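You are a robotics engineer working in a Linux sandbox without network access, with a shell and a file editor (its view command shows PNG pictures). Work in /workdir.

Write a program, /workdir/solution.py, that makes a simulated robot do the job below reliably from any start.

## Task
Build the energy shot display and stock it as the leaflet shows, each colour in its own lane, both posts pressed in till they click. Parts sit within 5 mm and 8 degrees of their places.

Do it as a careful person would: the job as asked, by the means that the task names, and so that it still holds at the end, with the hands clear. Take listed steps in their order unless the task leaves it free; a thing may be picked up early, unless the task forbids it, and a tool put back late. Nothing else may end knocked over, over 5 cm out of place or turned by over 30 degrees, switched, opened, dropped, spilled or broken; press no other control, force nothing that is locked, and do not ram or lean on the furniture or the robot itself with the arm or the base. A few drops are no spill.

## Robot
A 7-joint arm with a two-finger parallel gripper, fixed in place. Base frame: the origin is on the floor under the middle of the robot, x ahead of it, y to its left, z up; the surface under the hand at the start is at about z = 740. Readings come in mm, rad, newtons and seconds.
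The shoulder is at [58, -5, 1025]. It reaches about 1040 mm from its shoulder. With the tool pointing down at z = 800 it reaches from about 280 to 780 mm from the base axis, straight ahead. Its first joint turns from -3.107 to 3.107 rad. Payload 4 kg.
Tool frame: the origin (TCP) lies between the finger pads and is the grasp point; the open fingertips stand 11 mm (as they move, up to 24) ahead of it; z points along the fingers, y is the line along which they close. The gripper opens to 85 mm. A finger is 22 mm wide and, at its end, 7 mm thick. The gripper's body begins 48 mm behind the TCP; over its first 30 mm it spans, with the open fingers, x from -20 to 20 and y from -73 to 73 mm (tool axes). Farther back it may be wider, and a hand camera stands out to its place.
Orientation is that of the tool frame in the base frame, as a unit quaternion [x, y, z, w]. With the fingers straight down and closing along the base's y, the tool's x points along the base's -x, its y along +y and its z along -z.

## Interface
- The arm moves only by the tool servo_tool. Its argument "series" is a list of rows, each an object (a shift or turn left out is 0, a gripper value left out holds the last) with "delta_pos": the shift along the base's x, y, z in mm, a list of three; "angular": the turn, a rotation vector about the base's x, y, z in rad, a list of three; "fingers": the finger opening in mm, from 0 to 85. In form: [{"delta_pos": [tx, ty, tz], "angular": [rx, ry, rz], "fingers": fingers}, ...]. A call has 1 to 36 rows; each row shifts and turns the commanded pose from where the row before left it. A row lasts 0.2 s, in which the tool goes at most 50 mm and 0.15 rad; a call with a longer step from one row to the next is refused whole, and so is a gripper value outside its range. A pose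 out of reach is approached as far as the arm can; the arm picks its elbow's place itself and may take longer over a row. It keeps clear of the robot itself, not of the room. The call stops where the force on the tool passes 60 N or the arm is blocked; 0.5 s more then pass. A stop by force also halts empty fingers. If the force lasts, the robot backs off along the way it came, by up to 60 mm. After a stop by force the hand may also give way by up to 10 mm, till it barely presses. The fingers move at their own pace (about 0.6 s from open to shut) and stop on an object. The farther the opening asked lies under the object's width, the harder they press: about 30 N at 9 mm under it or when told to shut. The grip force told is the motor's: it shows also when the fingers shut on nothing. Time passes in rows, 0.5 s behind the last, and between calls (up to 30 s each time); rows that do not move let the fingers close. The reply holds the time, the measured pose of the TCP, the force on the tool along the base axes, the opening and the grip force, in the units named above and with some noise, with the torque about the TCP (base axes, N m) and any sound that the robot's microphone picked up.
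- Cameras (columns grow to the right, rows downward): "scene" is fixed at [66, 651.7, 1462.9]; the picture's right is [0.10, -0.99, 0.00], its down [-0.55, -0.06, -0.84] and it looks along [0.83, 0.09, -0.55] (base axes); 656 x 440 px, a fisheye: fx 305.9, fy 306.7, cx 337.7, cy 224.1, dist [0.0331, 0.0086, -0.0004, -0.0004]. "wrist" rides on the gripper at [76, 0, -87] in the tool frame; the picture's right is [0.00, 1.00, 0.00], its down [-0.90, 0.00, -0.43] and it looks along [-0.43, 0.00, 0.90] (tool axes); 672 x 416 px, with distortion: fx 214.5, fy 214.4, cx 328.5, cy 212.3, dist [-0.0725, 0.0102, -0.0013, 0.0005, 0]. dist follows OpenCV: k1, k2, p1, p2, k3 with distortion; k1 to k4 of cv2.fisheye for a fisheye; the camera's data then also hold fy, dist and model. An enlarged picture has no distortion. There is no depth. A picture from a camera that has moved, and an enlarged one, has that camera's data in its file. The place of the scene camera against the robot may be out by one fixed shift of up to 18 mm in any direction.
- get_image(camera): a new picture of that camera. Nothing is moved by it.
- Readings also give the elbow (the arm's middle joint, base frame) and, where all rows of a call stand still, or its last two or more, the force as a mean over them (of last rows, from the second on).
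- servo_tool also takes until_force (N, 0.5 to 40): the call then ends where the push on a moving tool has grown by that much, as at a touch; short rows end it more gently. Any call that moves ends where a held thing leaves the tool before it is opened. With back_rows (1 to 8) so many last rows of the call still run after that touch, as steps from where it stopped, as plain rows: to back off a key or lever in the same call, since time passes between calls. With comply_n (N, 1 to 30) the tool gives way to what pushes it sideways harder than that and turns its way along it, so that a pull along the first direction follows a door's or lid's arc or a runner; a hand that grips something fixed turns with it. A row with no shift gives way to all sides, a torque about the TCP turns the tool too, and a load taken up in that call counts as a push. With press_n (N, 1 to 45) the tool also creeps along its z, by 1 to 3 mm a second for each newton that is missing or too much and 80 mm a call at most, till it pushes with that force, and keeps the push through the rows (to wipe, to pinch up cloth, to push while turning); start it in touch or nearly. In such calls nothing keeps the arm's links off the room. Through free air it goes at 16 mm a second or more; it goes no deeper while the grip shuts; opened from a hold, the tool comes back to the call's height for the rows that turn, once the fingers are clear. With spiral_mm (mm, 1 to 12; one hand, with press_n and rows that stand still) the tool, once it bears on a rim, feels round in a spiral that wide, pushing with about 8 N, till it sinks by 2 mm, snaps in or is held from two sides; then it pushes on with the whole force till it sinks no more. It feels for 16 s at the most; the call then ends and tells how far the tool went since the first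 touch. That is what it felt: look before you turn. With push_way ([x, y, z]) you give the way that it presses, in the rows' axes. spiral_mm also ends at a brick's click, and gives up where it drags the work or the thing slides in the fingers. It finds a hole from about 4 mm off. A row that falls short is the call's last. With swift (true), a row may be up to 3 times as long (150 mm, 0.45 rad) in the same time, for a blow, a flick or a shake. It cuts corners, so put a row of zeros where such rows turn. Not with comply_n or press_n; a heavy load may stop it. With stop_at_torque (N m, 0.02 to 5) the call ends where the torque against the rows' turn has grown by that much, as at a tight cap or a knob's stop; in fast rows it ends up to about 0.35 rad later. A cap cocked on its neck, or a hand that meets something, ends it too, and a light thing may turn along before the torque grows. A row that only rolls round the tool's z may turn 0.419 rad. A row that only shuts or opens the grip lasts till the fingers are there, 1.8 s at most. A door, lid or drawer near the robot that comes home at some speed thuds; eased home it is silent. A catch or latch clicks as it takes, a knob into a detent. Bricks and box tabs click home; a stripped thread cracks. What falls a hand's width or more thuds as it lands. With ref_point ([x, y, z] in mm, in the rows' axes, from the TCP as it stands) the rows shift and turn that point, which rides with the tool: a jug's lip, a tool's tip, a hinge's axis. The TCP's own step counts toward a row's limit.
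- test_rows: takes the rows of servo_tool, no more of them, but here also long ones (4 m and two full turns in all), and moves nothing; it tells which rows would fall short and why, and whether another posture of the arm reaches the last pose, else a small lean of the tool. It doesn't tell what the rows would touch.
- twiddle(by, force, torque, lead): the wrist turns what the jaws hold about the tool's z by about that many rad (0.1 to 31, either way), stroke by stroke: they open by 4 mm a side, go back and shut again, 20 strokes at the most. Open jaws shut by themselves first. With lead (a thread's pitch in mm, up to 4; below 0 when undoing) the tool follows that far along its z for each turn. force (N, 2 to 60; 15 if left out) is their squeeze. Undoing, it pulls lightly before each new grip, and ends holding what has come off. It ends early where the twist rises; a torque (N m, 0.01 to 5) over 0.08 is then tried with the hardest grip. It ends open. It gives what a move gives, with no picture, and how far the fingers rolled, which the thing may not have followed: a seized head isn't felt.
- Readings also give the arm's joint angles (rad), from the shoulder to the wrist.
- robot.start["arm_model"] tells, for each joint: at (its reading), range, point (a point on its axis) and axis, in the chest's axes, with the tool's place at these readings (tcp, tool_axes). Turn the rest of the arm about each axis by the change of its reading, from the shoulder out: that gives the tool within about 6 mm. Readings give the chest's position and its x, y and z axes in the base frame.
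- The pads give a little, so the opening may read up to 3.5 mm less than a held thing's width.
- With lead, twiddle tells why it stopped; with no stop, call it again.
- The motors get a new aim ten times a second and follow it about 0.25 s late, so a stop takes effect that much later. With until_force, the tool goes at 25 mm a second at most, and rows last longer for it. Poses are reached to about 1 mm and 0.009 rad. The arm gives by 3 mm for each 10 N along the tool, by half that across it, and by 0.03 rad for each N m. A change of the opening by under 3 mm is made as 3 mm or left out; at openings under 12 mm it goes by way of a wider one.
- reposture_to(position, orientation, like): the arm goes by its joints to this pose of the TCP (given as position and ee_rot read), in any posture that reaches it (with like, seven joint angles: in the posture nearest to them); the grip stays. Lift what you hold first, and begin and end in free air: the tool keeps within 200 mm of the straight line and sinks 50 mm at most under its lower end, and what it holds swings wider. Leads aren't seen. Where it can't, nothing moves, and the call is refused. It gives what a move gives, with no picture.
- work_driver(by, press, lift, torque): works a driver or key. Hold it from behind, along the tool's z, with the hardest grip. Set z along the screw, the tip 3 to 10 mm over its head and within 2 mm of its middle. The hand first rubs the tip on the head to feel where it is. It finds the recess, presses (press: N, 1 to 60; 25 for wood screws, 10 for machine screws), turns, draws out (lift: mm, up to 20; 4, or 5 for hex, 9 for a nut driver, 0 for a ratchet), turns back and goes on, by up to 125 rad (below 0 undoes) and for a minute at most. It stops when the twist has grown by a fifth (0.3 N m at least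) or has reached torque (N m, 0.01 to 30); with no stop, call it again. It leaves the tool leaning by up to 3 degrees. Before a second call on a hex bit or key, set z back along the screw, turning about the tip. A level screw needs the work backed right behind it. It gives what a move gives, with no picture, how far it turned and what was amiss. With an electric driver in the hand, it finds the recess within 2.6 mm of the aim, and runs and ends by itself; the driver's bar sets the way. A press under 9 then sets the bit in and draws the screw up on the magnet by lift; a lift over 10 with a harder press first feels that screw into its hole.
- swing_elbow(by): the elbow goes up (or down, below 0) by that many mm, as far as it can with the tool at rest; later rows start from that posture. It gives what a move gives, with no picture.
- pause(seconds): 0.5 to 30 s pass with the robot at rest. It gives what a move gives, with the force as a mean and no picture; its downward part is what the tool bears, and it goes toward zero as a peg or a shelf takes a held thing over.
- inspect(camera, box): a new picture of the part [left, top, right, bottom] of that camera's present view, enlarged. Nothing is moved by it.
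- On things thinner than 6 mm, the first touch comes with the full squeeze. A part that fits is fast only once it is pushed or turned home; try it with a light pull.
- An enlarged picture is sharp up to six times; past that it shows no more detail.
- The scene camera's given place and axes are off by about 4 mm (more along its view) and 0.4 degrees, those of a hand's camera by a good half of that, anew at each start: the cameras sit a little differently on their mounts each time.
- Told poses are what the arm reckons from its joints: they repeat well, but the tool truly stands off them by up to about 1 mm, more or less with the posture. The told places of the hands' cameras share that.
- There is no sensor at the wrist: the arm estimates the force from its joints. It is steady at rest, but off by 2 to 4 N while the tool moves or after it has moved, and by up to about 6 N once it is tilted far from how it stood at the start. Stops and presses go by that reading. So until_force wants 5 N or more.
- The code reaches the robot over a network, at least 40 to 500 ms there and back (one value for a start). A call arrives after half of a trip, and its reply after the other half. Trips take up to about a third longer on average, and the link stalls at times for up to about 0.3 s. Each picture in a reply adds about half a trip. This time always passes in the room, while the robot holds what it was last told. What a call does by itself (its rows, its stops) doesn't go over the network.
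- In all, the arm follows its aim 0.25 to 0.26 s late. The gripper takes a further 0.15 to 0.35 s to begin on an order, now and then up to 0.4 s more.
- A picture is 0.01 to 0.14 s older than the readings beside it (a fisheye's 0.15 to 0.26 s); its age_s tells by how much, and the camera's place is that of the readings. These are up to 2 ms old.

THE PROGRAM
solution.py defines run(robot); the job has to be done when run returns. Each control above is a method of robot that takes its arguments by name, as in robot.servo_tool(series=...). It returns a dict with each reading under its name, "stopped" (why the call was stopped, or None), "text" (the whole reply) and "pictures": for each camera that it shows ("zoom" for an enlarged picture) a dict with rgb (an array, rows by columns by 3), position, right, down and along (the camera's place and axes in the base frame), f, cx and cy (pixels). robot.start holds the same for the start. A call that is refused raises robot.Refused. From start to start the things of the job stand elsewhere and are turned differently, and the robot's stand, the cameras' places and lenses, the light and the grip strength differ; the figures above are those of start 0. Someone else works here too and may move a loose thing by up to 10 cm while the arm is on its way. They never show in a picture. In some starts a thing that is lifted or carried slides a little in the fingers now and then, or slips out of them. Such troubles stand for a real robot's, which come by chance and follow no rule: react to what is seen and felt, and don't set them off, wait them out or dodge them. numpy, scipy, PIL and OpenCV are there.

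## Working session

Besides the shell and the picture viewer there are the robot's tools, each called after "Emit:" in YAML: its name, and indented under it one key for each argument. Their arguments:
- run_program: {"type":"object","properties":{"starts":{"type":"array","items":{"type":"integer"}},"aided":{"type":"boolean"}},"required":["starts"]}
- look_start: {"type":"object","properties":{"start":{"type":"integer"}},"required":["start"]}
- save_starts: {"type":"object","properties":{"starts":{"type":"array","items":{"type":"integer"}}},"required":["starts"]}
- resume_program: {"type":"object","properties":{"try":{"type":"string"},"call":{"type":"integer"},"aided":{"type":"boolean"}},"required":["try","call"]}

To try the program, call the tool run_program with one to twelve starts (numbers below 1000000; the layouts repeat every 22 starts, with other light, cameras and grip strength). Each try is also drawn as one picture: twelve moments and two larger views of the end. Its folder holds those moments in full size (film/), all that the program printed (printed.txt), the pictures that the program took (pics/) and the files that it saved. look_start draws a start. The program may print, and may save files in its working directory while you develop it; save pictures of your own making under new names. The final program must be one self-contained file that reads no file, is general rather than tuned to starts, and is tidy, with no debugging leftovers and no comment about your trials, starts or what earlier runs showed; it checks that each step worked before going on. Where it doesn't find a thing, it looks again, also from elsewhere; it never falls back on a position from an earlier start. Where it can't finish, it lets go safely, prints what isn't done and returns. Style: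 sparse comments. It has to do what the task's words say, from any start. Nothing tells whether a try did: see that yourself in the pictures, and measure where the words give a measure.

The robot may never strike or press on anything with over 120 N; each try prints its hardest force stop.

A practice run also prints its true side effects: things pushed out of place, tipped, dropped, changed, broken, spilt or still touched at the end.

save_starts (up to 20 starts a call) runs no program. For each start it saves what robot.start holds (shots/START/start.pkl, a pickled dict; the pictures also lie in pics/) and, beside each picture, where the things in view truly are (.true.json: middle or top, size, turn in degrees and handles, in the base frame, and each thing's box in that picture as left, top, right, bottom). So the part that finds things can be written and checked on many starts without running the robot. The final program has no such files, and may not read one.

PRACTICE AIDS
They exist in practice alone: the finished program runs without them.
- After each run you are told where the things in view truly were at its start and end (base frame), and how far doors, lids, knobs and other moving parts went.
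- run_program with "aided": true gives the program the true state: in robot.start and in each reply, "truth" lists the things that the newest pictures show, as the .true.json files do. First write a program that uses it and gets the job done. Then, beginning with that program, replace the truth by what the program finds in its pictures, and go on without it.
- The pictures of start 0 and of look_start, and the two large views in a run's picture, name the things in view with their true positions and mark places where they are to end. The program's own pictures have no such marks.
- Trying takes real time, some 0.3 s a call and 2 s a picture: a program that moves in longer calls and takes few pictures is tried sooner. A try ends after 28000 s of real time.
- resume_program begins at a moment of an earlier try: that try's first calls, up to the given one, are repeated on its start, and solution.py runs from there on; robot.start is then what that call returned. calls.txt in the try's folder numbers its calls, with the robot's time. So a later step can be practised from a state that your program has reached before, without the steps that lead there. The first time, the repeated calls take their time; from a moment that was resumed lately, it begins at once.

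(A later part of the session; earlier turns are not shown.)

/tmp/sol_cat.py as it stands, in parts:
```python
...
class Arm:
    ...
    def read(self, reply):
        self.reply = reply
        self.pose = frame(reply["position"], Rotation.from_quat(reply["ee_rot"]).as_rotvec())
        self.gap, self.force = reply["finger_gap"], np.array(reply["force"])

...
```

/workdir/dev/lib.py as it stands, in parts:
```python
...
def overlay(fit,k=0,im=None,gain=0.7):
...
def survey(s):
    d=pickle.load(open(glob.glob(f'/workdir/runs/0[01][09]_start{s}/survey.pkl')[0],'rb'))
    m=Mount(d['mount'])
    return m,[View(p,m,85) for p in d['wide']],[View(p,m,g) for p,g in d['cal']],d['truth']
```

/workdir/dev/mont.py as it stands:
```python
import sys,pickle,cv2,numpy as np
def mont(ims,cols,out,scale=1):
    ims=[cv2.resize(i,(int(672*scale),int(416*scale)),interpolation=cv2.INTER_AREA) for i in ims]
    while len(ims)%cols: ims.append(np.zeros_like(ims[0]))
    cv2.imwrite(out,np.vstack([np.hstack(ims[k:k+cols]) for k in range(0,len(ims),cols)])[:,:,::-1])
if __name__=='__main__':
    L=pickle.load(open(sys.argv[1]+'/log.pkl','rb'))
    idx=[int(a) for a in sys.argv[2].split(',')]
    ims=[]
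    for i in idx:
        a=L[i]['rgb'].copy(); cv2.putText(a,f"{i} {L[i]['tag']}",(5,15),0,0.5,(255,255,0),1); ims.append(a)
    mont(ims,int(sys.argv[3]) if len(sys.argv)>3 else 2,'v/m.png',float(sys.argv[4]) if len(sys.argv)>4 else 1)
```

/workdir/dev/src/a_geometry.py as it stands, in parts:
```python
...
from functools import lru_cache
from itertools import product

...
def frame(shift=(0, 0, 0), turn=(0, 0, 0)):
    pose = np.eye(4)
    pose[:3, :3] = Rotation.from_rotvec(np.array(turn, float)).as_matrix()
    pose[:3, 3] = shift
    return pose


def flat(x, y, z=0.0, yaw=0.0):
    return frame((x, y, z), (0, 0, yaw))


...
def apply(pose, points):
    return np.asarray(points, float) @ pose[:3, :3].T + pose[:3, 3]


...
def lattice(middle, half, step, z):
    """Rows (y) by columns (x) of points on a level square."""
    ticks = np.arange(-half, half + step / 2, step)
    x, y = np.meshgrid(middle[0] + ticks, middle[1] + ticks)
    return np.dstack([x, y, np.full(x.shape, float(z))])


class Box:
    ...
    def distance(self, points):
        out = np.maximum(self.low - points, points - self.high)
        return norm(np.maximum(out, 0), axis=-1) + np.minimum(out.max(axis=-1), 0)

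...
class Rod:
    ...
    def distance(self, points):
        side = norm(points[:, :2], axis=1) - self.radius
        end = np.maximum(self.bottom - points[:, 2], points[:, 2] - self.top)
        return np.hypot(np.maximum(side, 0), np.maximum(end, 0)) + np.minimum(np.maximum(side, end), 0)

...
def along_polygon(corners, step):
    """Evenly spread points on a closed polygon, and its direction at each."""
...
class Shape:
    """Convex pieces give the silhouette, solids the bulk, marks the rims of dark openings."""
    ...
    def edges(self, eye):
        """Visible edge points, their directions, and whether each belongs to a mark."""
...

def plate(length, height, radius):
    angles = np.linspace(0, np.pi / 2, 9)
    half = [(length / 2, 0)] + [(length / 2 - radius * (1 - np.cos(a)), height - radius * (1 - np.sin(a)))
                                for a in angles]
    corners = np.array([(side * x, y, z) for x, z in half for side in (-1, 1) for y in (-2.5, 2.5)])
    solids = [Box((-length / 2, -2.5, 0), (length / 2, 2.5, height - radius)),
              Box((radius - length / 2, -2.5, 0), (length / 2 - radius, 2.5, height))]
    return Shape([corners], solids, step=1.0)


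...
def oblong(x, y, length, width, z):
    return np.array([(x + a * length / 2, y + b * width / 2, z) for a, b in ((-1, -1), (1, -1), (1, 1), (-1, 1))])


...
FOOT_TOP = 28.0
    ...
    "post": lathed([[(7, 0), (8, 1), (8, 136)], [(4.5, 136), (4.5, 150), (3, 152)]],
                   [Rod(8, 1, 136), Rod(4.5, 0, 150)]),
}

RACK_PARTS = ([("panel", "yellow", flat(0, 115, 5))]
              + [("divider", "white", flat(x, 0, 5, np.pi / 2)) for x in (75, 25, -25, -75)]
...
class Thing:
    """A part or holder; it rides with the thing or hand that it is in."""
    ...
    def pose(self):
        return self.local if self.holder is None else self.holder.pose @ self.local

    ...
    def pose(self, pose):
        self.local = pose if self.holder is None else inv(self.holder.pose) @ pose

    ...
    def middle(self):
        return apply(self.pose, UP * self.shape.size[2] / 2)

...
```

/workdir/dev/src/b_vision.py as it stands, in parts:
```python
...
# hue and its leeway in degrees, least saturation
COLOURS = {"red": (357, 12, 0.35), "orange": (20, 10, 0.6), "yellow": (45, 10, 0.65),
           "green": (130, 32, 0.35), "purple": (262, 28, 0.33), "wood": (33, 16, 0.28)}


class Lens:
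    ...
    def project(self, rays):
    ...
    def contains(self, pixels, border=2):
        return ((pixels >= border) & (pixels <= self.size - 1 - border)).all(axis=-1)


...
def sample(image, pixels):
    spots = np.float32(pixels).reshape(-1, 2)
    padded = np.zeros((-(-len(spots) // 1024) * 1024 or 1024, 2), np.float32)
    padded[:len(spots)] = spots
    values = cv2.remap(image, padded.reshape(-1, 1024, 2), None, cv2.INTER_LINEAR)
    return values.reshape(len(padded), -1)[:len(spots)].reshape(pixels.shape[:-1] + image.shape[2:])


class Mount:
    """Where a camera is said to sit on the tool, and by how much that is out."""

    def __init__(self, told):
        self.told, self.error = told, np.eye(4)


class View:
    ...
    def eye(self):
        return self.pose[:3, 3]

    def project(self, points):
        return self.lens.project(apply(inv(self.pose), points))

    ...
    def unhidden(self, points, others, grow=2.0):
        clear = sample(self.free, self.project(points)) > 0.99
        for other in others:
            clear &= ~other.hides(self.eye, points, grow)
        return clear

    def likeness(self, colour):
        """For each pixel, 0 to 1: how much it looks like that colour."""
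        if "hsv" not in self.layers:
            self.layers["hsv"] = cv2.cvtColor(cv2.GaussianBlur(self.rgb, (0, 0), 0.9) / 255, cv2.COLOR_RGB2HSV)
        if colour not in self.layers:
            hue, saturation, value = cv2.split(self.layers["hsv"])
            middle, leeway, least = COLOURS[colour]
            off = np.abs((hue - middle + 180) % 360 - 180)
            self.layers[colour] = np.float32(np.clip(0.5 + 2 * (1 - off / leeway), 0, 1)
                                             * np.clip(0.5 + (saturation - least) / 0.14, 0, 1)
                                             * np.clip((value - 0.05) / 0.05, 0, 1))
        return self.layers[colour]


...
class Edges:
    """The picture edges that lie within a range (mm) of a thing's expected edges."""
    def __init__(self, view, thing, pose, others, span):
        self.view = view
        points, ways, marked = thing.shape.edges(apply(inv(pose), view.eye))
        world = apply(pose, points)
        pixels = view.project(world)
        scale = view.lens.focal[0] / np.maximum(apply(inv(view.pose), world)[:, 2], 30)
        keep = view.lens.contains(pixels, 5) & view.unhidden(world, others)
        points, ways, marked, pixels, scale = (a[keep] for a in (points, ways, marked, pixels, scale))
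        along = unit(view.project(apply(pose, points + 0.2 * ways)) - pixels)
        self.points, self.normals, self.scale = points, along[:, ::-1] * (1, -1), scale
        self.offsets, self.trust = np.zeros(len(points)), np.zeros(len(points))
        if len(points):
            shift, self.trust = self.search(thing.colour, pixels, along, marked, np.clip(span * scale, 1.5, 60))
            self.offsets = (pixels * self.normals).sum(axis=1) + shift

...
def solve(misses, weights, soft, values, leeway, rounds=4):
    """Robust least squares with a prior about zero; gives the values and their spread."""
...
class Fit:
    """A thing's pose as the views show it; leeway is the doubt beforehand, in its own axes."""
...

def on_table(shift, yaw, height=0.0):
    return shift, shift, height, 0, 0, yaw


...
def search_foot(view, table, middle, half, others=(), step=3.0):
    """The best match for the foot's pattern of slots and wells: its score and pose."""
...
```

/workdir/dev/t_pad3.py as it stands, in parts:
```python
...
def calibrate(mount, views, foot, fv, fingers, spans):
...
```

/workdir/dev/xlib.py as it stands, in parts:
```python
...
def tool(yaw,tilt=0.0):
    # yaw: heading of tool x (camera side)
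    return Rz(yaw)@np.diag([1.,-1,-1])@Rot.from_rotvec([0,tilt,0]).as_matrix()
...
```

```bash
cd /workdir/dev && python3 - <<'EOF'
import re
s=open('src/a_geometry.py').read()
s=s.replace('''def plate(length, height, radius):
    angles = np.linspace(0, np.pi / 2, 9)
    half = [(length / 2, 0)] + [(length / 2 - radius * (1 - np.cos(a)), height - radius * (1 - np.sin(a)))
                                for a in angles]
    corners = np.array([(side * x, y, z) for x, z in half for side in (-1, 1) for y in (-2.5, 2.5)])
    solids = [Box((-length / 2, -2.5, 0), (length / 2, 2.5, height - radius)),
              Box((radius - length / 2, -2.5, 0), (length / 2 - radius, 2.5, height))]
    return Shape([corners], solids, step=1.0)
''','''def rounded(length, faces, bottom, top, radius):
    half = [(length / 2, bottom)] + [(length / 2 - radius * (1 - np.cos(a)), top - radius * (1 - np.sin(a)))
                                     for a in np.linspace(0, np.pi / 2, 9)]
    return np.array([(side * x, y, z) for x, z in half for side in (-1, 1) for y in faces])


def plate(length, height, radius):
    solids = [Box((-length / 2, -2.5, 0), (length / 2, 2.5, height - radius)),
              Box((radius - length / 2, -2.5, 0), (length / 2 - radius, 2.5, height))]
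    return Shape([rounded(length, (-2.5, 2.5), 0, height, radius)], solids, step=1.0)


def open_pads():
    """The pads of the wide open fingers, in the tool's frame."""
    fingers = [box for side in (-1, 1) for box in (Box((-10, side * 48.4, 7), (10, side * 59, -40)),
                                                   Box((-13, side * 40.5, -22), (13, side * 59, -40)))]
    return Shape([rounded(22, (side * 42.6, side * 49.4), -27, 10.9, 5) for side in (-1, 1)], fingers, step=0.5)
''')
s=s.replace('''                   [Rod(8, 1, 136), Rod(4.5, 0, 150)]),
}''','''                   [Rod(8, 1, 136), Rod(4.5, 0, 150)]),
    "pads": open_pads(),
}''')
open('src/a_geometry.py','w').write(s)
s=open('src/b_vision.py').read()
s=s.replace('''def on_table(''','''def calibrate(mount, foot, foot_views, pad_views):
    """Sets the camera's mount and the foot so that all views agree and the pads are in their place."""
    guess, values = foot.pose, np.zeros(13)
    leeway = np.array([*on_table(8, 0.05, 10), 2.5, 2.5, 3.5, 0.005, 0.005, 0.005, 0.4])

    def misses(v):
        mount.error, foot.pose = frame(v[6:9], v[9:12]), guess @ frame(v[:3], v[3:6])
        return np.concatenate([edges.misses(edges.thing.pose) for edges in found]) + v[12]

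    for span in (7, 5, 3.5, 3, 2, 1.2, 0.8):
        seen = [(view, foot) for view in foot_views]
        seen += [(view, Thing("pads", "black", view.tool)) for view in pad_views if span <= 3]
        found = [Edges(view, thing, thing.pose, [], span) for view, thing in seen]
        trust = np.concatenate([edges.trust * (0.03 if edges.thing is foot else 0.1) for edges in found])
        scale = np.concatenate([edges.scale for edges in found])
        values, _ = solve(misses, trust, np.maximum(0.6 * span * scale, 1), values, leeway)
        close = np.abs(misses(values)) < 1
    return np.average(close, weights=trust + 0.01)


def on_table(''')
s=s.replace('''        self.view = view
        points, ways, marked''','''        self.view, self.thing = view, thing
        points, ways, marked''')
open('src/b_vision.py','w').write(s)
EOF
cat > t_prep.py <<'EOF'
from lib import *
out={}
for s in range(22,42):
    m,W,C,T=survey(s)
    F=[t for t in T if 'foot' in t['name']][0]
    sc,P=search_foot(W[0],740,W[0].tool[:3,3],250)
    foot=Thing('foot','black',P)
    f=Fit([W[0]],foot,[],on_table(8,0.06,10),(6,3,1.5)); foot.pose=f.pose
    C[0].free[:]=1
    q=calibrate(m,foot,C[1:],[C[0]])
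    print(s,round(sc,2),round(f.support,2),round(q,2),foot.pose[:3,3]-np.array(F['centre'])+(0,0,14))
    out[s]=(m.error,foot.pose)
pickle.dump(out,open('cal.pkl','wb'))
EOF
python3 t_prep.py
cat >> lib.py <<'EOF'
def csurvey(s):
    m,W,C,T=survey(s); m.error,P=pickle.load(open('/workdir/dev/cal.pkl','rb'))[s]
    return Thing('foot','black',P),W,C,T
def tpose(t): return flat(*t['centre'][:2],t['foot_top_z'][0],np.radians(t['yaw']))
EOF
cat > t_col.py <<'EOF'
from lib import *
R={}
for s in range(22,42):
    foot,W,C,T=csurvey(s)
    P=[t for t in T if 'panel' in t['name']][0]
    rack=tpose(P)@inv(flat(0,115,5))
    items=[('wood',apply(rack,[(100,0,24),(100,50,24),(100,-50,24),(0,-90,24),(40,-90,24)])),('table',apply(foot.pose,[(0,140,0),(160,0,0),(160,120,0),(100,140,0),(160,60,0)])),('foot',apply(foot.pose,[(-60,95,28),(0,95,28),(60,95,28),(40,-80,28)]))]
    for t in T:
        n=t['name']
        if 'bottle' in n: items+= [(n,apply(tpose(t),[(0,0,z) for z in (60,70,80,90)]))]
        if 'tag' in n: items+= [(n,apply(tpose(t),[(x,0,48) for x in (-15,0,15)]))]
        if 'panel' in n: items+= [(n,apply(tpose(t),[(x,0,60) for x in (-55,0,55)]))]
        if 'divider' in n: items+= [(n,apply(tpose(t),[(x,0,40) for x in (-35,0,35)]))]
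        if 'header' in n: items+= [(n,apply(tpose(t),[(x,0,50) for x in (-85,-40,0,40,85)]))]
    for n,p in items:
        a=[]
        for v in W:
            px=v.project(p); k=v.lens.contains(px)&(sample(v.free,px)>.99)
            if k.any(): a+=list(sample(v.rgb,px)[k])
        if a:
            h=cv2.cvtColor(np.float32([a])/255,cv2.COLOR_RGB2HSV)[0]; h[:,0]=(h[:,0]+30)%360-30
            R.setdefault(n,[]).append(np.median(h,0))
for n,a in R.items():
    a=np.array(a); print('%20s'%n,*[np.percentile(a[:,k],(0,10,50,90,100)) for k in range(3)])
EOF
python3 t_col.py
```

```text
22 0.81 0.99 0.96 [ 0.7   0.55 -0.65]
23 0.78 1.0 0.98 [-0.35 -0.28 -0.02]
24 0.84 0.98 0.95 [ 0.12  0.47 -0.28]
25 0.56 1.0 0.97 [-0.32  1.59 -0.65]
26 0.76 0.99 0.97 [ 0.31 -0.35 -0.91]
27 0.67 0.97 0.94 [-0.33 -0.2  -0.19]
28 0.82 0.99 0.99 [-0.71 -0.13 -1.31]
29 0.77 0.99 0.97 [-0.85  0.03 -0.3 ]
30 0.79 0.98 0.94 [0.48 0.18 0.49]
31 0.71 0.99 0.98 [-0.56 -0.23 -0.13]
32 0.75 0.99 0.97 [ 0.51 -0.1  -0.2 ]
33 0.59 0.99 0.98 [ 0.86  0.27 -0.09]
34 0.69 0.98 0.97 [-0.56 -0.45 -0.  ]
35 0.79 1.0 0.99 [-0.59  0.19 -0.19]
36 0.63 1.0 0.97 [ 0.24 -0.    0.01]
37 0.67 0.99 0.98 [-0.58 -0.47 -0.1 ]
38 0.81 1.0 0.97 [ 0.47 -0.09 -0.47]
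39 0.63 0.99 0.96 [0.04 0.28 0.18]
40 0.7 0.98 0.95 [ 0.42 -0.3  -0.08]
41 0.81 1.0 0.96 [-0.31 -0.21  0.29]
                wood [28.87 32.78 39.36 49.5  55.65] [0.3  0.31 0.37 0.44 0.46] [0.46 0.48 0.53 0.6  0.67]
               table [29.72 42.8  64.65 84.22 90.18] [0.11 0.15 0.18 0.24 0.29] [0.37 0.42 0.52 0.57 0.61]
                foot [ 25.15  94.06 191.06 217.37 312.45] [0.03 0.04 0.07 0.15 0.16] [0.17 0.19 0.22 0.26 0.27]
        lane divider [ 13.44  32.41  54.41 101.52 133.57] [0.05 0.07 0.13 0.2  0.24] [0.3  0.33 0.4  0.52 0.8 ]
        yellow panel [39.58 40.69 43.15 49.05 51.35] [0.65 0.68 0.73 0.83 0.88] [0.42 0.45 0.5  0.59 0.61]
         header sign [-7.57 -3.63  3.    9.43 11.47] [0.48 0.5  0.53 0.59 0.62] [0.41 0.45 0.52 0.6  0.68]
    orange price tag [19.96 21.16 24.87 28.53 30.25] [0.53 0.54 0.57 0.66 0.71] [0.48 0.48 0.57 0.64 0.7 ]
  orange shot bottle [10.58 18.96 23.67 27.99 30.35] [0.37 0.47 0.74 0.82 0.92] [0.41 0.46 0.55 0.7  0.84]
     green price tag [ 95.93  99.12 107.53 123.09 130.09] [0.24 0.28 0.35 0.38 0.41] [0.32 0.37 0.42 0.47 0.53]
   green shot bottle [112.51 120.33 129.02 138.57 147.99] [0.25 0.31 0.52 0.58 0.63] [0.24 0.31 0.38 0.52 0.59]
    purple price tag [256.88 261.31 275.76 288.11 294.39] [0.19 0.2  0.28 0.34 0.37] [0.32 0.33 0.4  0.44 0.48]
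  purple shot bottle [241.84 244.31 254.16 268.78 272.44] [0.28 0.3  0.39 0.46 0.48] [0.28 0.29 0.31 0.41 0.43]
```

```bash
cd /workdir/dev && cat > t_col2.py <<'EOF'
from lib import *
D={}
for s in range(22,42):
    foot,W,C,T=csurvey(s)
    P=[t for t in T if 'panel' in t['name']][0]
    rack=tpose(P)@inv(flat(0,115,5))
    items=[('wood',apply(rack,[(100,0,24),(100,50,24),(100,-50,24),(0,-90,24),(40,-90,24)])),('table',apply(foot.pose,[(0,140,0),(160,0,0),(160,120,0),(100,140,0),(160,60,0)])),('foot',apply(foot.pose,[(x,y,28) for x in np.linspace(-100,100,9) for y in (95,-100,67,-77)]))]
    for t in T:
        n=t['name']
        if 'bottle' in n: items+= [(n,apply(tpose(t),[(0,0,z) for z in (60,70,80,90)]))]
        if 'tag' in n: items+= [(n,apply(tpose(t),[(x,0,48) for x in (-15,0,15)]))]
        if 'panel' in n: items+= [(n,apply(tpose(t),[(x,0,60) for x in (-55,0,55)]))]
        if 'divider' in n: items+= [(n,apply(tpose(t),[(x,0,55) for x in (-35,0,35)]))]
        if 'header' in n: items+= [(n,apply(tpose(t),[(x,0,50) for x in (-85,-40,0,40,85)]))]
    D[s]={}
    for n,p in items:
        for v in W:
            px=v.project(p); k=v.lens.contains(px)&(sample(v.free,px)>.99)
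            D[s].setdefault(n,[]).extend(sample(v.rgb,px)[k])
for ref in (None,'foot','table','lane divider'):
    R={}
    if ref:
        ch={s:np.mean(D[s][ref],0)/np.mean(D[s][ref]) for s in D}; mean=np.mean(list(ch.values()),0); print(ref,mean)
    for s in D:
        g=mean/ch[s] if ref else 1
        for n,a in D[s].items():
            h=cv2.cvtColor(np.float32([np.array(a)*g])/255,cv2.COLOR_RGB2HSV)[0]; h[:,0]=(h[:,0]+30)%360-30
            R.setdefault(n,[]).append(np.median(h,0))
    for n,a in R.items():
        if n in('foot','lane divider'): continue
        a=np.array(a); print('%20s'%n,*[np.percentile(a[:,k],(0,50,100)) for k in range(2)])
mont([csurvey(s)[1][0].rgb.astype(np.uint8) for s in range(22,42)],4,'/workdir/v/m.png',0.72)
EOF
python3 t_col2.py
```

```text
                wood [28.87 39.36 55.65] [0.3  0.37 0.46]
               table [29.72 64.65 90.18] [0.11 0.18 0.29]
        yellow panel [39.58 43.15 51.35] [0.65 0.73 0.88]
         header sign [-7.57  3.   11.47] [0.48 0.53 0.62]
    orange price tag [19.96 24.87 30.25] [0.53 0.57 0.71]
  orange shot bottle [15.54 23.97 30.16] [0.59 0.75 0.91]
     green price tag [ 95.93 107.53 130.09] [0.24 0.35 0.41]
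   green shot bottle [113.18 128.89 140.49] [0.47 0.52 0.59]
    purple price tag [256.88 275.76 294.39] [0.19 0.28 0.37]
  purple shot bottle [249.82 261.13 272.44] [0.34 0.41 0.48]
foot [0.96 1.02 1.02]
                wood [34.87 39.77 42.24] [0.31 0.37 0.44]
               table [49.61 63.99 77.25] [0.12 0.18 0.22]
        yellow panel [39.34 44.02 48.79] [0.66 0.75 0.87]
         header sign [-5.67  3.    8.94] [0.47 0.54 0.59]
    orange price tag [21.72 24.93 27.35] [0.51 0.59 0.72]
  orange shot bottle [16.22 23.69 29.08] [0.6  0.74 0.91]
     green price tag [100.43 110.24 121.75] [0.23 0.32 0.4 ]
   green shot bottle [118.78 128.57 134.97] [0.47 0.52 0.57]
    purple price tag [265.97 273.52 280.74] [0.21 0.28 0.33]
  purple shot bottle [257.35 259.77 262.19] [0.37 0.41 0.45]
table [1.06 1.06 0.88]
                wood [27.99 39.52 44.64] [0.32 0.38 0.43]
               table [60.47 62.27 63.26] [0.16 0.17 0.18]
        yellow panel [38.93 44.04 48.58] [0.67 0.75 0.87]
         header sign [-8.61  2.81  9.32] [0.48 0.55 0.58]
    orange price tag [21.58 24.36 28.15] [0.51 0.59 0.71]
  orange shot bottle [14.24 23.66 30.35] [0.61 0.75 0.91]
     green price tag [ 98.99 109.79 119.72] [0.23 0.32 0.41]
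   green shot bottle [117.25 127.64 135.45] [0.48 0.52 0.58]
    purple price tag [266.37 273.71 297.09] [0.18 0.29 0.37]
  purple shot bottle [259.43 260.27 261.11] [0.36 0.42 0.47]
lane divider [1.   1.02 0.98]
                wood [35.79 39.08 43.6 ] [0.32 0.37 0.43]
               table [45.36 62.75 72.99] [0.13 0.17 0.22]
        yellow panel [40.11 44.23 47.01] [0.66 0.75 0.87]
         header sign [-6.01  3.26  8.98] [0.48 0.53 0.59]
    orange price tag [22.11 24.46 27.57] [0.52 0.58 0.72]
  orange shot bottle [16.97 23.76 28.68] [0.61 0.75 0.91]
     green price tag [101.81 108.77 118.7 ] [0.23 0.33 0.39]
   green shot bottle [115.83 128.6  135.59] [0.48 0.52 0.58]
    purple price tag [265.44 273.99 281.11] [0.21 0.28 0.34]
  purple shot bottle [255.7  259.81 263.91] [0.37 0.41 0.46]
```

View /workdir/v/m.png

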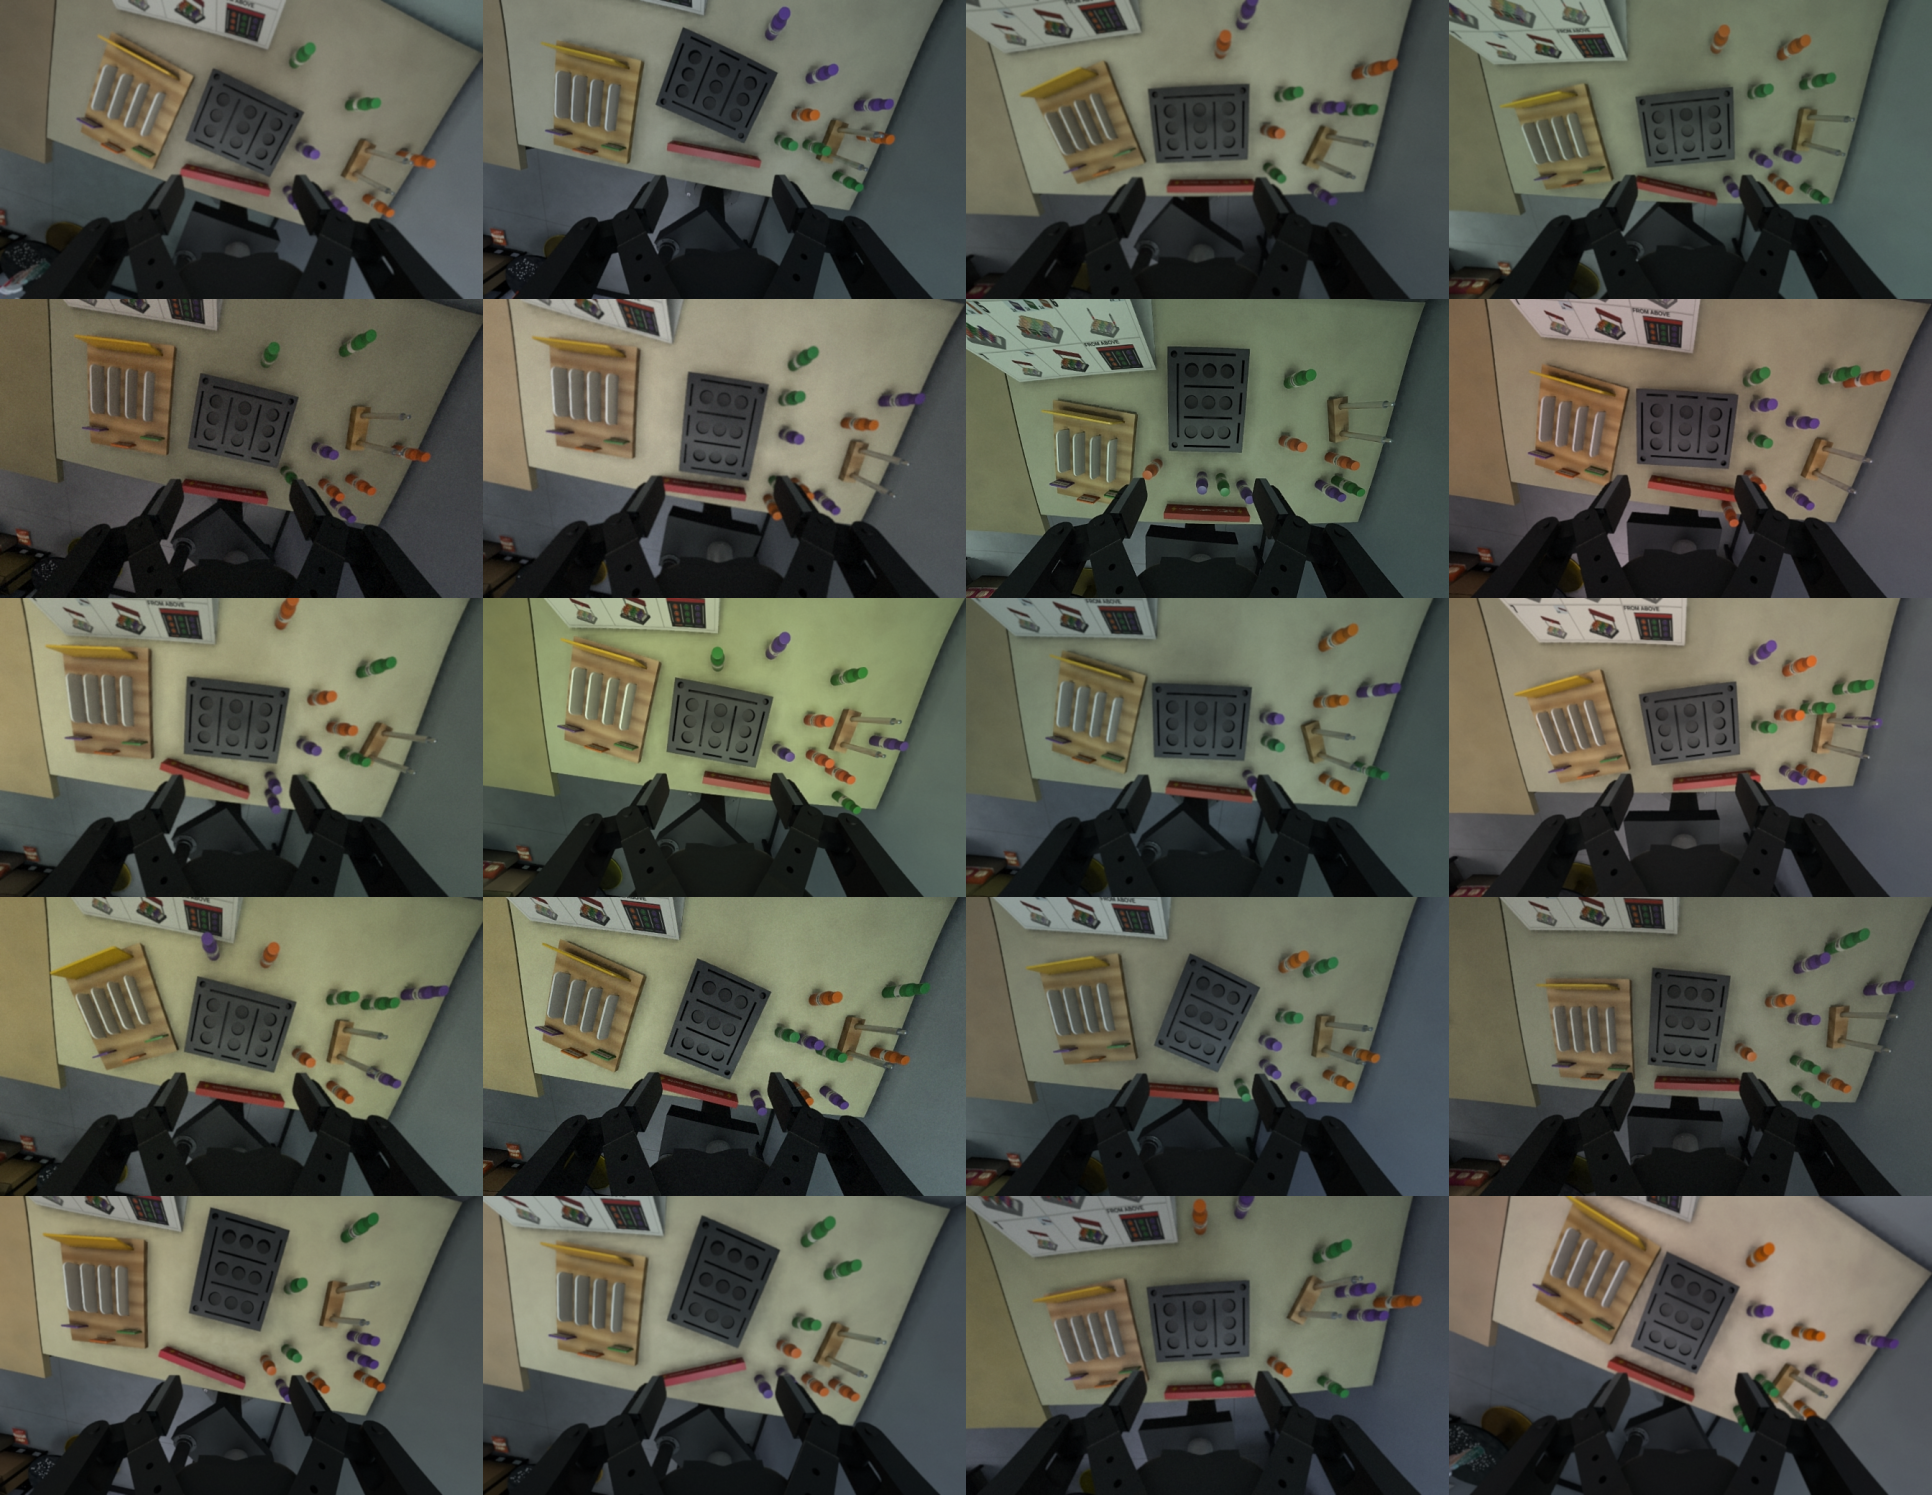

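```bash
cd /workdir/dev && python3 - <<'EOF'
s=open('src/b_vision.py').read()
s=s.replace('''COLOURS = {"red": (357, 12, 0.35), "orange": (20, 10, 0.6), "yellow": (45, 10, 0.65),
           "green": (130, 32, 0.35), "purple": (262, 28, 0.33), "wood": (33, 16, 0.28)}
''','''COLOURS = {"red": (357, 16, 0.33), "orange": (21, 11, 0.45), "yellow": (44, 11, 0.58),
           "green": (128, 36, 0.24), "purple": (266, 30, 0.22), "wood": (35, 13, 0.26)}
FOOT_TINT = np.array([0.96, 1.0, 1.04])
''')
s=s.replace('''    """Where a camera is said to sit on the tool, and by how much that is out."""

    def __init__(self, told):
        self.told, self.error = told, np.eye(4)
''','''    """Where a camera is said to sit on the tool, by how much that is out, and its colour cast."""

    def __init__(self, told):
        self.told, self.error, self.cast = told, np.eye(4), np.ones(3, np.float32)
''')
s=s.replace('''            self.layers["hsv"] = cv2.cvtColor(cv2.GaussianBlur(self.rgb, (0, 0), 0.9) / 255, cv2.COLOR_RGB2HSV)
''','''            smooth = cv2.GaussianBlur(self.rgb, (0, 0), 0.9) / (255 * self.mount.cast)
            self.layers["hsv"] = cv2.cvtColor(smooth, cv2.COLOR_RGB2HSV)
''')
s=s.replace('''def on_table(''','''def colour_cast(views, foot):
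    spots = apply(foot.pose, list(product(range(-100, 101, 5), (-100, -77, 67, 95), [FOOT_TOP])))
    colours = np.vstack([sample(view.rgb, view.project(spots))[view.unhidden(spots, [])] for view in views]) + 1
    return np.float32(np.median(colours / colours.mean(axis=1, keepdims=True), axis=0) / FOOT_TINT)


def on_table(''')
s+='''

def colour_matches(views, thing, rest, middle, half, step=5.0):
    """Places, best first, where the thing in that resting pose would cover its colour in all views."""
    shape = thing.shape
    inner = np.array(list(product(np.linspace(-0.45, 0.45, 9), (-0.2, 0.2), (0.3, 0.62, 0.88)))) * shape.size
    inner = apply(rest, inner[shape.distance(inner) < -1])
    corners = apply(rest, shape.corners)
    centre, size = (corners.min(axis=0) + corners.max(axis=0)) / 2, np.ptp(corners, axis=0)
    outer = along_polygon(oblong(*centre[:2], *(size[:2] + 26), inner[:, 2].max()), size[:2].sum() / 10)[0]
    points = np.vstack([inner, outer]) - centre * (1, 1, 0)
    weights = np.r_[np.full(len(inner), 1 / len(inner)), np.full(len(outer), -0.7 / len(outer))]
    levels, level = np.unique(np.round(points[:, 2] / 4) * 4, return_inverse=True)
    cover = []
    for z in levels:
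        ground = lattice(middle, half, step, z)
        pixels = [view.project(ground) for view in views]
        seen = sum(sample(view.free, spots) for view, spots in zip(views, pixels))
        like = sum(sample(view.likeness(thing.colour) * view.free, spots) for view, spots in zip(views, pixels))
        cover.append(like / np.maximum(seen, min(len(views), 1.5)))
    cover = np.array(cover)
    rows, columns = np.nonzero(ndimage.maximum_filter(cover.max(axis=0), 5) > 0.5)
    if not len(rows):
        return
    count = 1 if thing.kind in ROUND and rest[2, 2] > 0.9 else int(norm(size[:2]) / 2.2)
    yaws, scores = np.arange(count) * 2 * np.pi / count, []
    for yaw in yaws:
        dx, dy = np.int32(np.round(apply(flat(0, 0, 0, yaw), points)[:, :2] / step)).T
        cells = np.clip([rows[:, None] + dy, columns[:, None] + dx], 0, len(ground) - 1)
        scores.append(cover[level, cells[0], cells[1]] @ weights)
    best, turn, places = np.max(scores, axis=0), yaws[np.argmax(scores, axis=0)], ground[rows, columns, :2]
    while best.max() > 0.2:
        i = best.argmax()
        yield best[i], flat(*places[i], 0, turn[i]) @ flat(*-centre[:2]) @ rest
        best[norm(places - places[i], axis=1) < 28] = 0
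'''
open('src/b_vision.py','w').write(s)
s=open('src/a_geometry.py').read()
s=s.replace('''RACK_PARTS = (''','''ROUND = ("bottle", "post")

RACK_PARTS = (''')
open('src/a_geometry.py','w').write(s)
s=open('lib.py').read()
s=s.replace('''    return Thing('foot','black',P),W,C,T''','''    foot=Thing('foot','black',P); m.cast=colour_cast(C[1:],foot)
    return foot,W,C,T''')
open('lib.py','w').write(s)
EOF
cat > t_det.py <<'EOF'
from lib import *
from itertools import islice
for s in range(22,42):
    foot,W,C,T=csurvey(s); z=foot.pose[2,3]; t=time.time(); line=''
    for kind,col,n,dz in (('panel','yellow',1,5),('header','red',1,0),('stand','wood',1,0),('bottle','orange',3,0),('bottle','green',3,0),('bottle','purple',3,0)):
        th=Thing(kind,col,np.eye(4))
        line+=' | '+col[:3]
        for sc,P in islice(colour_matches(W,th,flat(0,0,z+dz),foot.pose[:3,3],700),n+1):
            f=Fit(W,th,[foot],on_table(6,0.1),(6,3,2),guess=P)
            tr=[norm(np.array(t['centre'][:2])-f.pose[:2,3]) for t in T if kind in t['name'] and (col in t['name'] or kind!='bottle')]
            line+=' %d/%d%s'%(100*sc,100*f.support,'' if not tr else '*' if min(tr)<2 else '(%d)'%min(tr))
    print(s,line,round(time.time()-t))
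EOF
python3 t_det.py
```

```text
22  | yel 62/71* 55/56(17) | red 91/89* 80/64(30) | woo 94/61 80/19 | ora 78/71* 69/68* 63/44(6) 62/79* | gre 77/79* 77/78* 57/52(2) 36/29(14) | pur 83/62 81/70 67/54 34/28 2
23  | yel 79/72* 69/47(30) | red 99/86* 88/66(23) | woo 83/65 81/31 | ora 86/77* 82/75* 67/71* 59/28(24) | gre 84/75* 82/81* 80/81* 51/18(13) | pur 79/76 74/81 73/82 55/60 2
24  | yel 74/52* 58/43(27) | red 92/76* 80/61(30) | woo 80/35 70/19 | ora 78/76* 77/70* 70/73* 66/48(2) | gre 85/71* 82/71* 73/66* 50/37(7) | pur 79/45 73/65 68/67 41/28 2
25  | yel 69/61(3) 60/33(35) | red 80/73* 73/59(31) | woo 46/9 44/11 | ora 73/75(2) 68/75(3) 65/72(2) 36/19(221) | gre 84/60(2) 79/74(2) 77/80(3) 67/32(14) | pur 65/63 62/66 34/65 20/16 2
26  | yel 77/67* 67/50(29) | red 89/17(7) 74/71(35) | woo 87/65 72/18 | ora 88/73* 86/65* 76/42(9) 62/76* | gre 80/79* 77/84* 75/59* 46/21(13) | pur 90/52 79/83 58/31 30/25 3
27  | yel 74/54(3) 67/43(18) | red 93/95* 82/71(32) | woo 95/59 76/22 | ora 77/78* 75/81* 75/76* 47/27(27) | gre 81/75* 75/76* 73/83* 31/20(30) | pur 83/89 71/71 67/85 66/80 2
28  | yel 54/72* 46/61(15) | red 71/84* 61/67(31) | woo 96/42 75/26 | ora 82/82* 78/89* 69/73* 48/35(262) | gre 86/89* 82/83* 81/57(4) 63/55(3) | pur 71/67* 71/80* 51/73(131) 41/19(33) 2
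29  | yel 86/74* 76/58(20) | red 88/92* 75/67(33) | woo 95/55 76/16 | ora 82/78* 72/76* 67/26(18) 62/16(548) | gre 81/77* 73/90* 72/85* 58/36(4) | pur 82/80(314) 79/81(235) 75/71* 56/77* 3
30  | yel 74/63* 64/46(28) | red 92/78* 80/59(30) | woo 89/63 80/19 | ora 84/78* 82/86* 73/84* 49/11(594) | gre 87/69* 82/82* 79/87* 53/23(21) | pur 74/73 71/69 67/80 31/19 2
31  | yel 79/74* 71/56(28) | red 87/79* 75/40(28) | woo 90/34 80/28 | ora 85/78* 79/83* 60/76* 37/23(131) | gre 85/83* 83/85* 78/87* 61/81* | pur 75/82 69/31 67/75 63/79 2
32  | yel 81/64* 76/45(30) | red 67/74* 60/60(31) | woo 74/16 73/65 | ora 82/86* 78/81* 75/80* 66/27(13) | gre 86/76* 77/83* 76/54(7) 64/79* | pur 74/71 65/71 53/63 45/23 3
33  | yel 76/70(2) 64/55(13) | red 91/94* 82/67(33) | woo 89/68 76/32 | ora 87/55* 85/79* 82/86* 57/71* | gre 84/86* 78/79* 77/70* 61/82* | pur 83/54 78/80 50/44 33/24 3
34  | yel 74/66* 63/25(15) | red 89/82* 78/66(32) | woo 97/45 79/36 | ora 82/80* 81/81* 71/84* 45/11(464) | gre 93/76* 79/81* 79/81* 49/33(11) | pur 76/76 72/62 66/74 49/80 3
35  | yel 81/72* 70/48(29) | red 88/93* 78/70(35) | woo 89/47 81/27 | ora 93/79* 85/86* 82/57(7) 75/86* | gre 90/72* 89/87* 76/79* 73/91* | pur 81/78 76/74 76/80 43/27 3
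36  | yel 72/67* 59/40(24) | red 87/45(3) 77/68(31) | woo 86/55 80/23 | ora 78/84(2) 75/77* 60/54(5) 51/53* | gre 85/82* 81/83* 77/83* 37/13(23) | pur 78/81 73/67 60/68 32/20 2
37  | yel 74/75* 64/58(23) | red 94/91* 81/72(31) | woo 93/72 81/40 | ora 84/78* 80/86* 62/50(5) 62/77* | gre 85/74* 80/81* 72/80* 64/34(8) | pur 73/78 69/81 69/76 69/81 2
38  | yel 74/57* 65/39(31) | red 94/97* 82/76(17) | woo 91/63 78/21 | ora 86/85* 82/85* 76/78* 55/47(3) | gre 84/76* 77/78* 73/89* 46/22(11) | pur 83/71 80/81 78/79 39/30 2
39  | yel 79/70* 68/51(40) | red 96/92* 82/63(34) | woo 95/72 82/24 | ora 81/84* 75/77* 70/77* 48/26(12) | gre 86/86* 78/86* 76/84* 44/12(23) | pur 74/69 70/46 53/63 28/22 2
40  | yel 77/64* 70/41(28) | red 89/78* 75/62(30) | woo 82/51 79/42 | ora 75/78* 74/50(2) 67/66* 58/65* | gre 90/76* 82/53(4) 74/81* 62/58* | pur 71/74 68/80 68/74 46/31 2
41  | yel 81/62* 71/47(29) | red 92/81* 80/61(30) | woo 93/41 82/7 | ora 80/56* 80/77* 79/82* 52/52(2) | gre 93/72* 86/92* 76/87* 56/23(17) | pur 85/75 79/78 73/42 60/86 2
```

```bash
cd /workdir/dev && python3 - <<'EOF'
s=open('src/b_vision.py').read()
s=s.replace("cover.append(like / np.maximum(seen, min(len(views), 1.5)))","cover.append((like / np.maximum(seen, min(len(views), 1.5))) ** 2)")
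s=s.replace("ndimage.maximum_filter(cover.max(axis=0), 5) > 0.5","ndimage.maximum_filter(cover.max(axis=0), 5) > 0.3")
s=s.replace("while best.max() > 0.2:","while best.max() > 0.1:")
s+='''

def find(views, thing, rests, middle, half, others, count=1):
    """Fits for up to so many things of that kind and colour, none of them inside another thing."""
    fits = []
    for rest in rests:
        for score, guess in islice(colour_matches(views, thing, rest, middle, half), 2 * count + 3):
            fit = Fit(views, thing, others, on_table(10, 0.1), (10, 6, 3, 2), guess)
            fits.append((fit.support + 0.3 * score, fit))
    found, taken = [], [other for other in others if other is not thing and other is not thing.holder]
    for _, fit in sorted(fits, key=lambda pair: -pair[0]):
        twin = Thing(thing.kind, thing.colour, fit.pose)
        if len(found) < count and fit.support > 0.3 and all(t.distance(twin.middle[None]) > 2 for t in taken):
            found.append(fit)
            taken.append(twin)
    return found
'''
open('src/b_vision.py','w').write(s)
s=open('src/a_geometry.py').read()
s=s.replace("from itertools import product","from itertools import islice, product")
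open('src/a_geometry.py','w').write(s)
EOF
cat > t_det.py <<'EOF'
from lib import *
ims=[];out={}
for s in range(22,42):
    foot,W,C,T=csurvey(s); z=foot.pose[2,3]; t=time.time(); line=''; things=[foot]; fits=[]
    for kind,col,n,dz in (('panel','yellow',1,5),('header','red',1,0),('bottle','orange',3,0),('bottle','green',3,0),('bottle','purple',3,0),('stand','wood',1,0)):
        th=Thing(kind,col,np.eye(4))
        line+=' | '+col[:3]
        for i,f in enumerate(find(W,th,[flat(0,0,z+dz)],foot.pose[:3,3],700,things,n+1)):
            tr=[norm(np.array(t['centre'][:2])-f.pose[:2,3]) for t in T if kind in t['name'] and (col in t['name'] or kind!='bottle')]
            line+=' %d%s'%(100*f.support,'' if not tr else '*' if min(tr)<2 else '(%d)'%min(tr))
            if i<n: things.append(Thing(kind,col,f.pose)); fits.append(f)
        if kind=='panel':
            P=things.pop().pose; c=[]
            for a in (0,np.pi):
                rack=Thing('rack','wood',P@flat(0,0,0,a)@inv(RACK_PARTS[0][2]))
                parts=[Thing(k,co,l,rack) for k,co,l in RACK_PARTS]
                f=Fit(W,rack,things+parts,on_table(5,0.05),(8,5,3,2)); rack.pose=f.pose; c.append((f.support,f,[rack]+parts))
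            c.sort(key=lambda a:-a[0]); line+=' rack %d %d'%(100*c[0][0],100*c[1][0])+str(c[0][1].change[:2]); things+=c[0][2]; fits.append(c[0][1])
    print(s,line,round(time.time()-t))
    out[s]=[(t.kind,t.colour,t.pose) for t in things]
    if s in (25,31):
      for k in (2,4):
        im=None
        for f in fits: im=overlay(f,k,im)
        ims.append(im)
pickle.dump(out,open('things.pkl','wb'))
mont(ims,2,'/workdir/v/m.png',1.5)
EOF
python3 t_det.py
```

```text
22  | yel 71* rack 66 26[ 2.02 -1.8 ] | red 89* | ora 79* 79* 68* 40(35) | gre 79* 78* 79* 39(32) | pur 72 62 59 35 | woo 52 7
23  | yel 72* rack 92 26[-0.05 -2.75] | red 86* | ora 78* 75* 70* 37(871) | gre 81* 81* 73* 31(866) | pur 82 80 76 30 | woo 75 7
24  | yel 58(2) rack 74 24[ 0.27 -2.32] | red 76* | ora 76* 74* 70* | gre 72* 71* 66* 32(499) | pur 68 66 61 | woo 6
25  | yel 68(4) rack 32 17[0.51 2.24] | red 73(2) | ora 75(2) 76(3) 72(2) | gre 84(2) 80(3) 73(2) | pur 66 63 65 | woo 6
26  | yel 54(3) rack 80 28[ 2.28 -2.97] | red 92* | ora 84* 72* 76* | gre 84* 78* 59* 30(237) | pur 83 64 48 37 | woo 76 8
27  | yel 56* rack 61 24[ 0.53 -3.05] | red 95* | ora 81* 79* 76* 30(20) | gre 83* 77* 76* | pur 89 85 72 39 | woo 62 7
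28  | yel 72* rack 73 24[ 1.25 -2.72] | red 84* | ora 89* 82* 73* | gre 89* 88* 84* | pur 80* 67* 73(131) | woo 71 7
29  | yel 74* rack 74 24[0.57 2.41] | red 92* | ora 78* 76* 57* | gre 90* 85* 77* | pur 82(235) 81* 78(314) | woo 74 7
30  | yel 46(2) rack 78 23[ 0.05 -3.12] | red 78* | ora 85* 84* 79* | gre 87* 83* 69* | pur 80 73 69 | woo 70 6
31  | yel 74* rack 72 25[ 2.1  -2.52] | red 56(5) | ora 83* 78* 76* | gre 87* 88* 83* 35(476) | pur 82 78 75 | woo 75 7
32  | yel 64* rack 66 22[0.6  0.27] | red 54(23) | ora 86* 81* 80* 35(508) | gre 83* 76* 78* 38(33) | pur 74 72 63 | woo 62 8
33  | yel 69(3) rack 84 25[ 0.87 -2.  ] | red 94* | ora 86* 82* 79* 34(26) | gre 85* 86* 77* | pur 80 72 67 | woo 83 8
34  | yel 66* rack 77 23[ 0.61 -0.76] | red 82* | ora 80* 81* 84* | gre 80* 81* 77* | pur 84 76 73 | woo 76 8
35  | yel 72* rack 76 25[2.   1.89] | red 93* | ora 86* 86* 80* 35(35) | gre 87* 91* 72* | pur 78 82 79 | woo 74 8
36  | yel 58(2) rack 77 26[ 1.28 -1.33] | red 85* | ora 84(2) 76* 74* | gre 84* 85* 81* 30(468) | pur 81 67 68 | woo 73 6
37  | yel 75* 41(98) rack 78 25[ 0.03 -3.07] | red 91* | ora 87* 78* 77* | gre 86* 78* 80* | pur 81 81 78 30 | woo 72 8
38  | yel 51(2) rack 76 22[ 0.64 -2.83] | red 97* | ora 85* 85* 79* | gre 89* 76* 78* | pur 81 78 80 35 | woo 79 7
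39  | yel 70* rack 72 24[ 1.81 -3.01] | red 92* | ora 84* 77* 77* | gre 86* 86* 84* 32(836) | pur 68 68 61 | woo 74 6
40  | yel 64* rack 74 24[-0.08 -2.34] | red 78* | ora 78* 76* 71* | gre 86* 81* 76* | pur 79 74 74 | woo 52 8
41  | yel 62* rack 78 30[ 1.3  -2.41] | red 81* | ora 82* 82* 76* 31(33) | gre 92* 87* 73* 31(29) | pur 86 78 75 | woo 59 7
```

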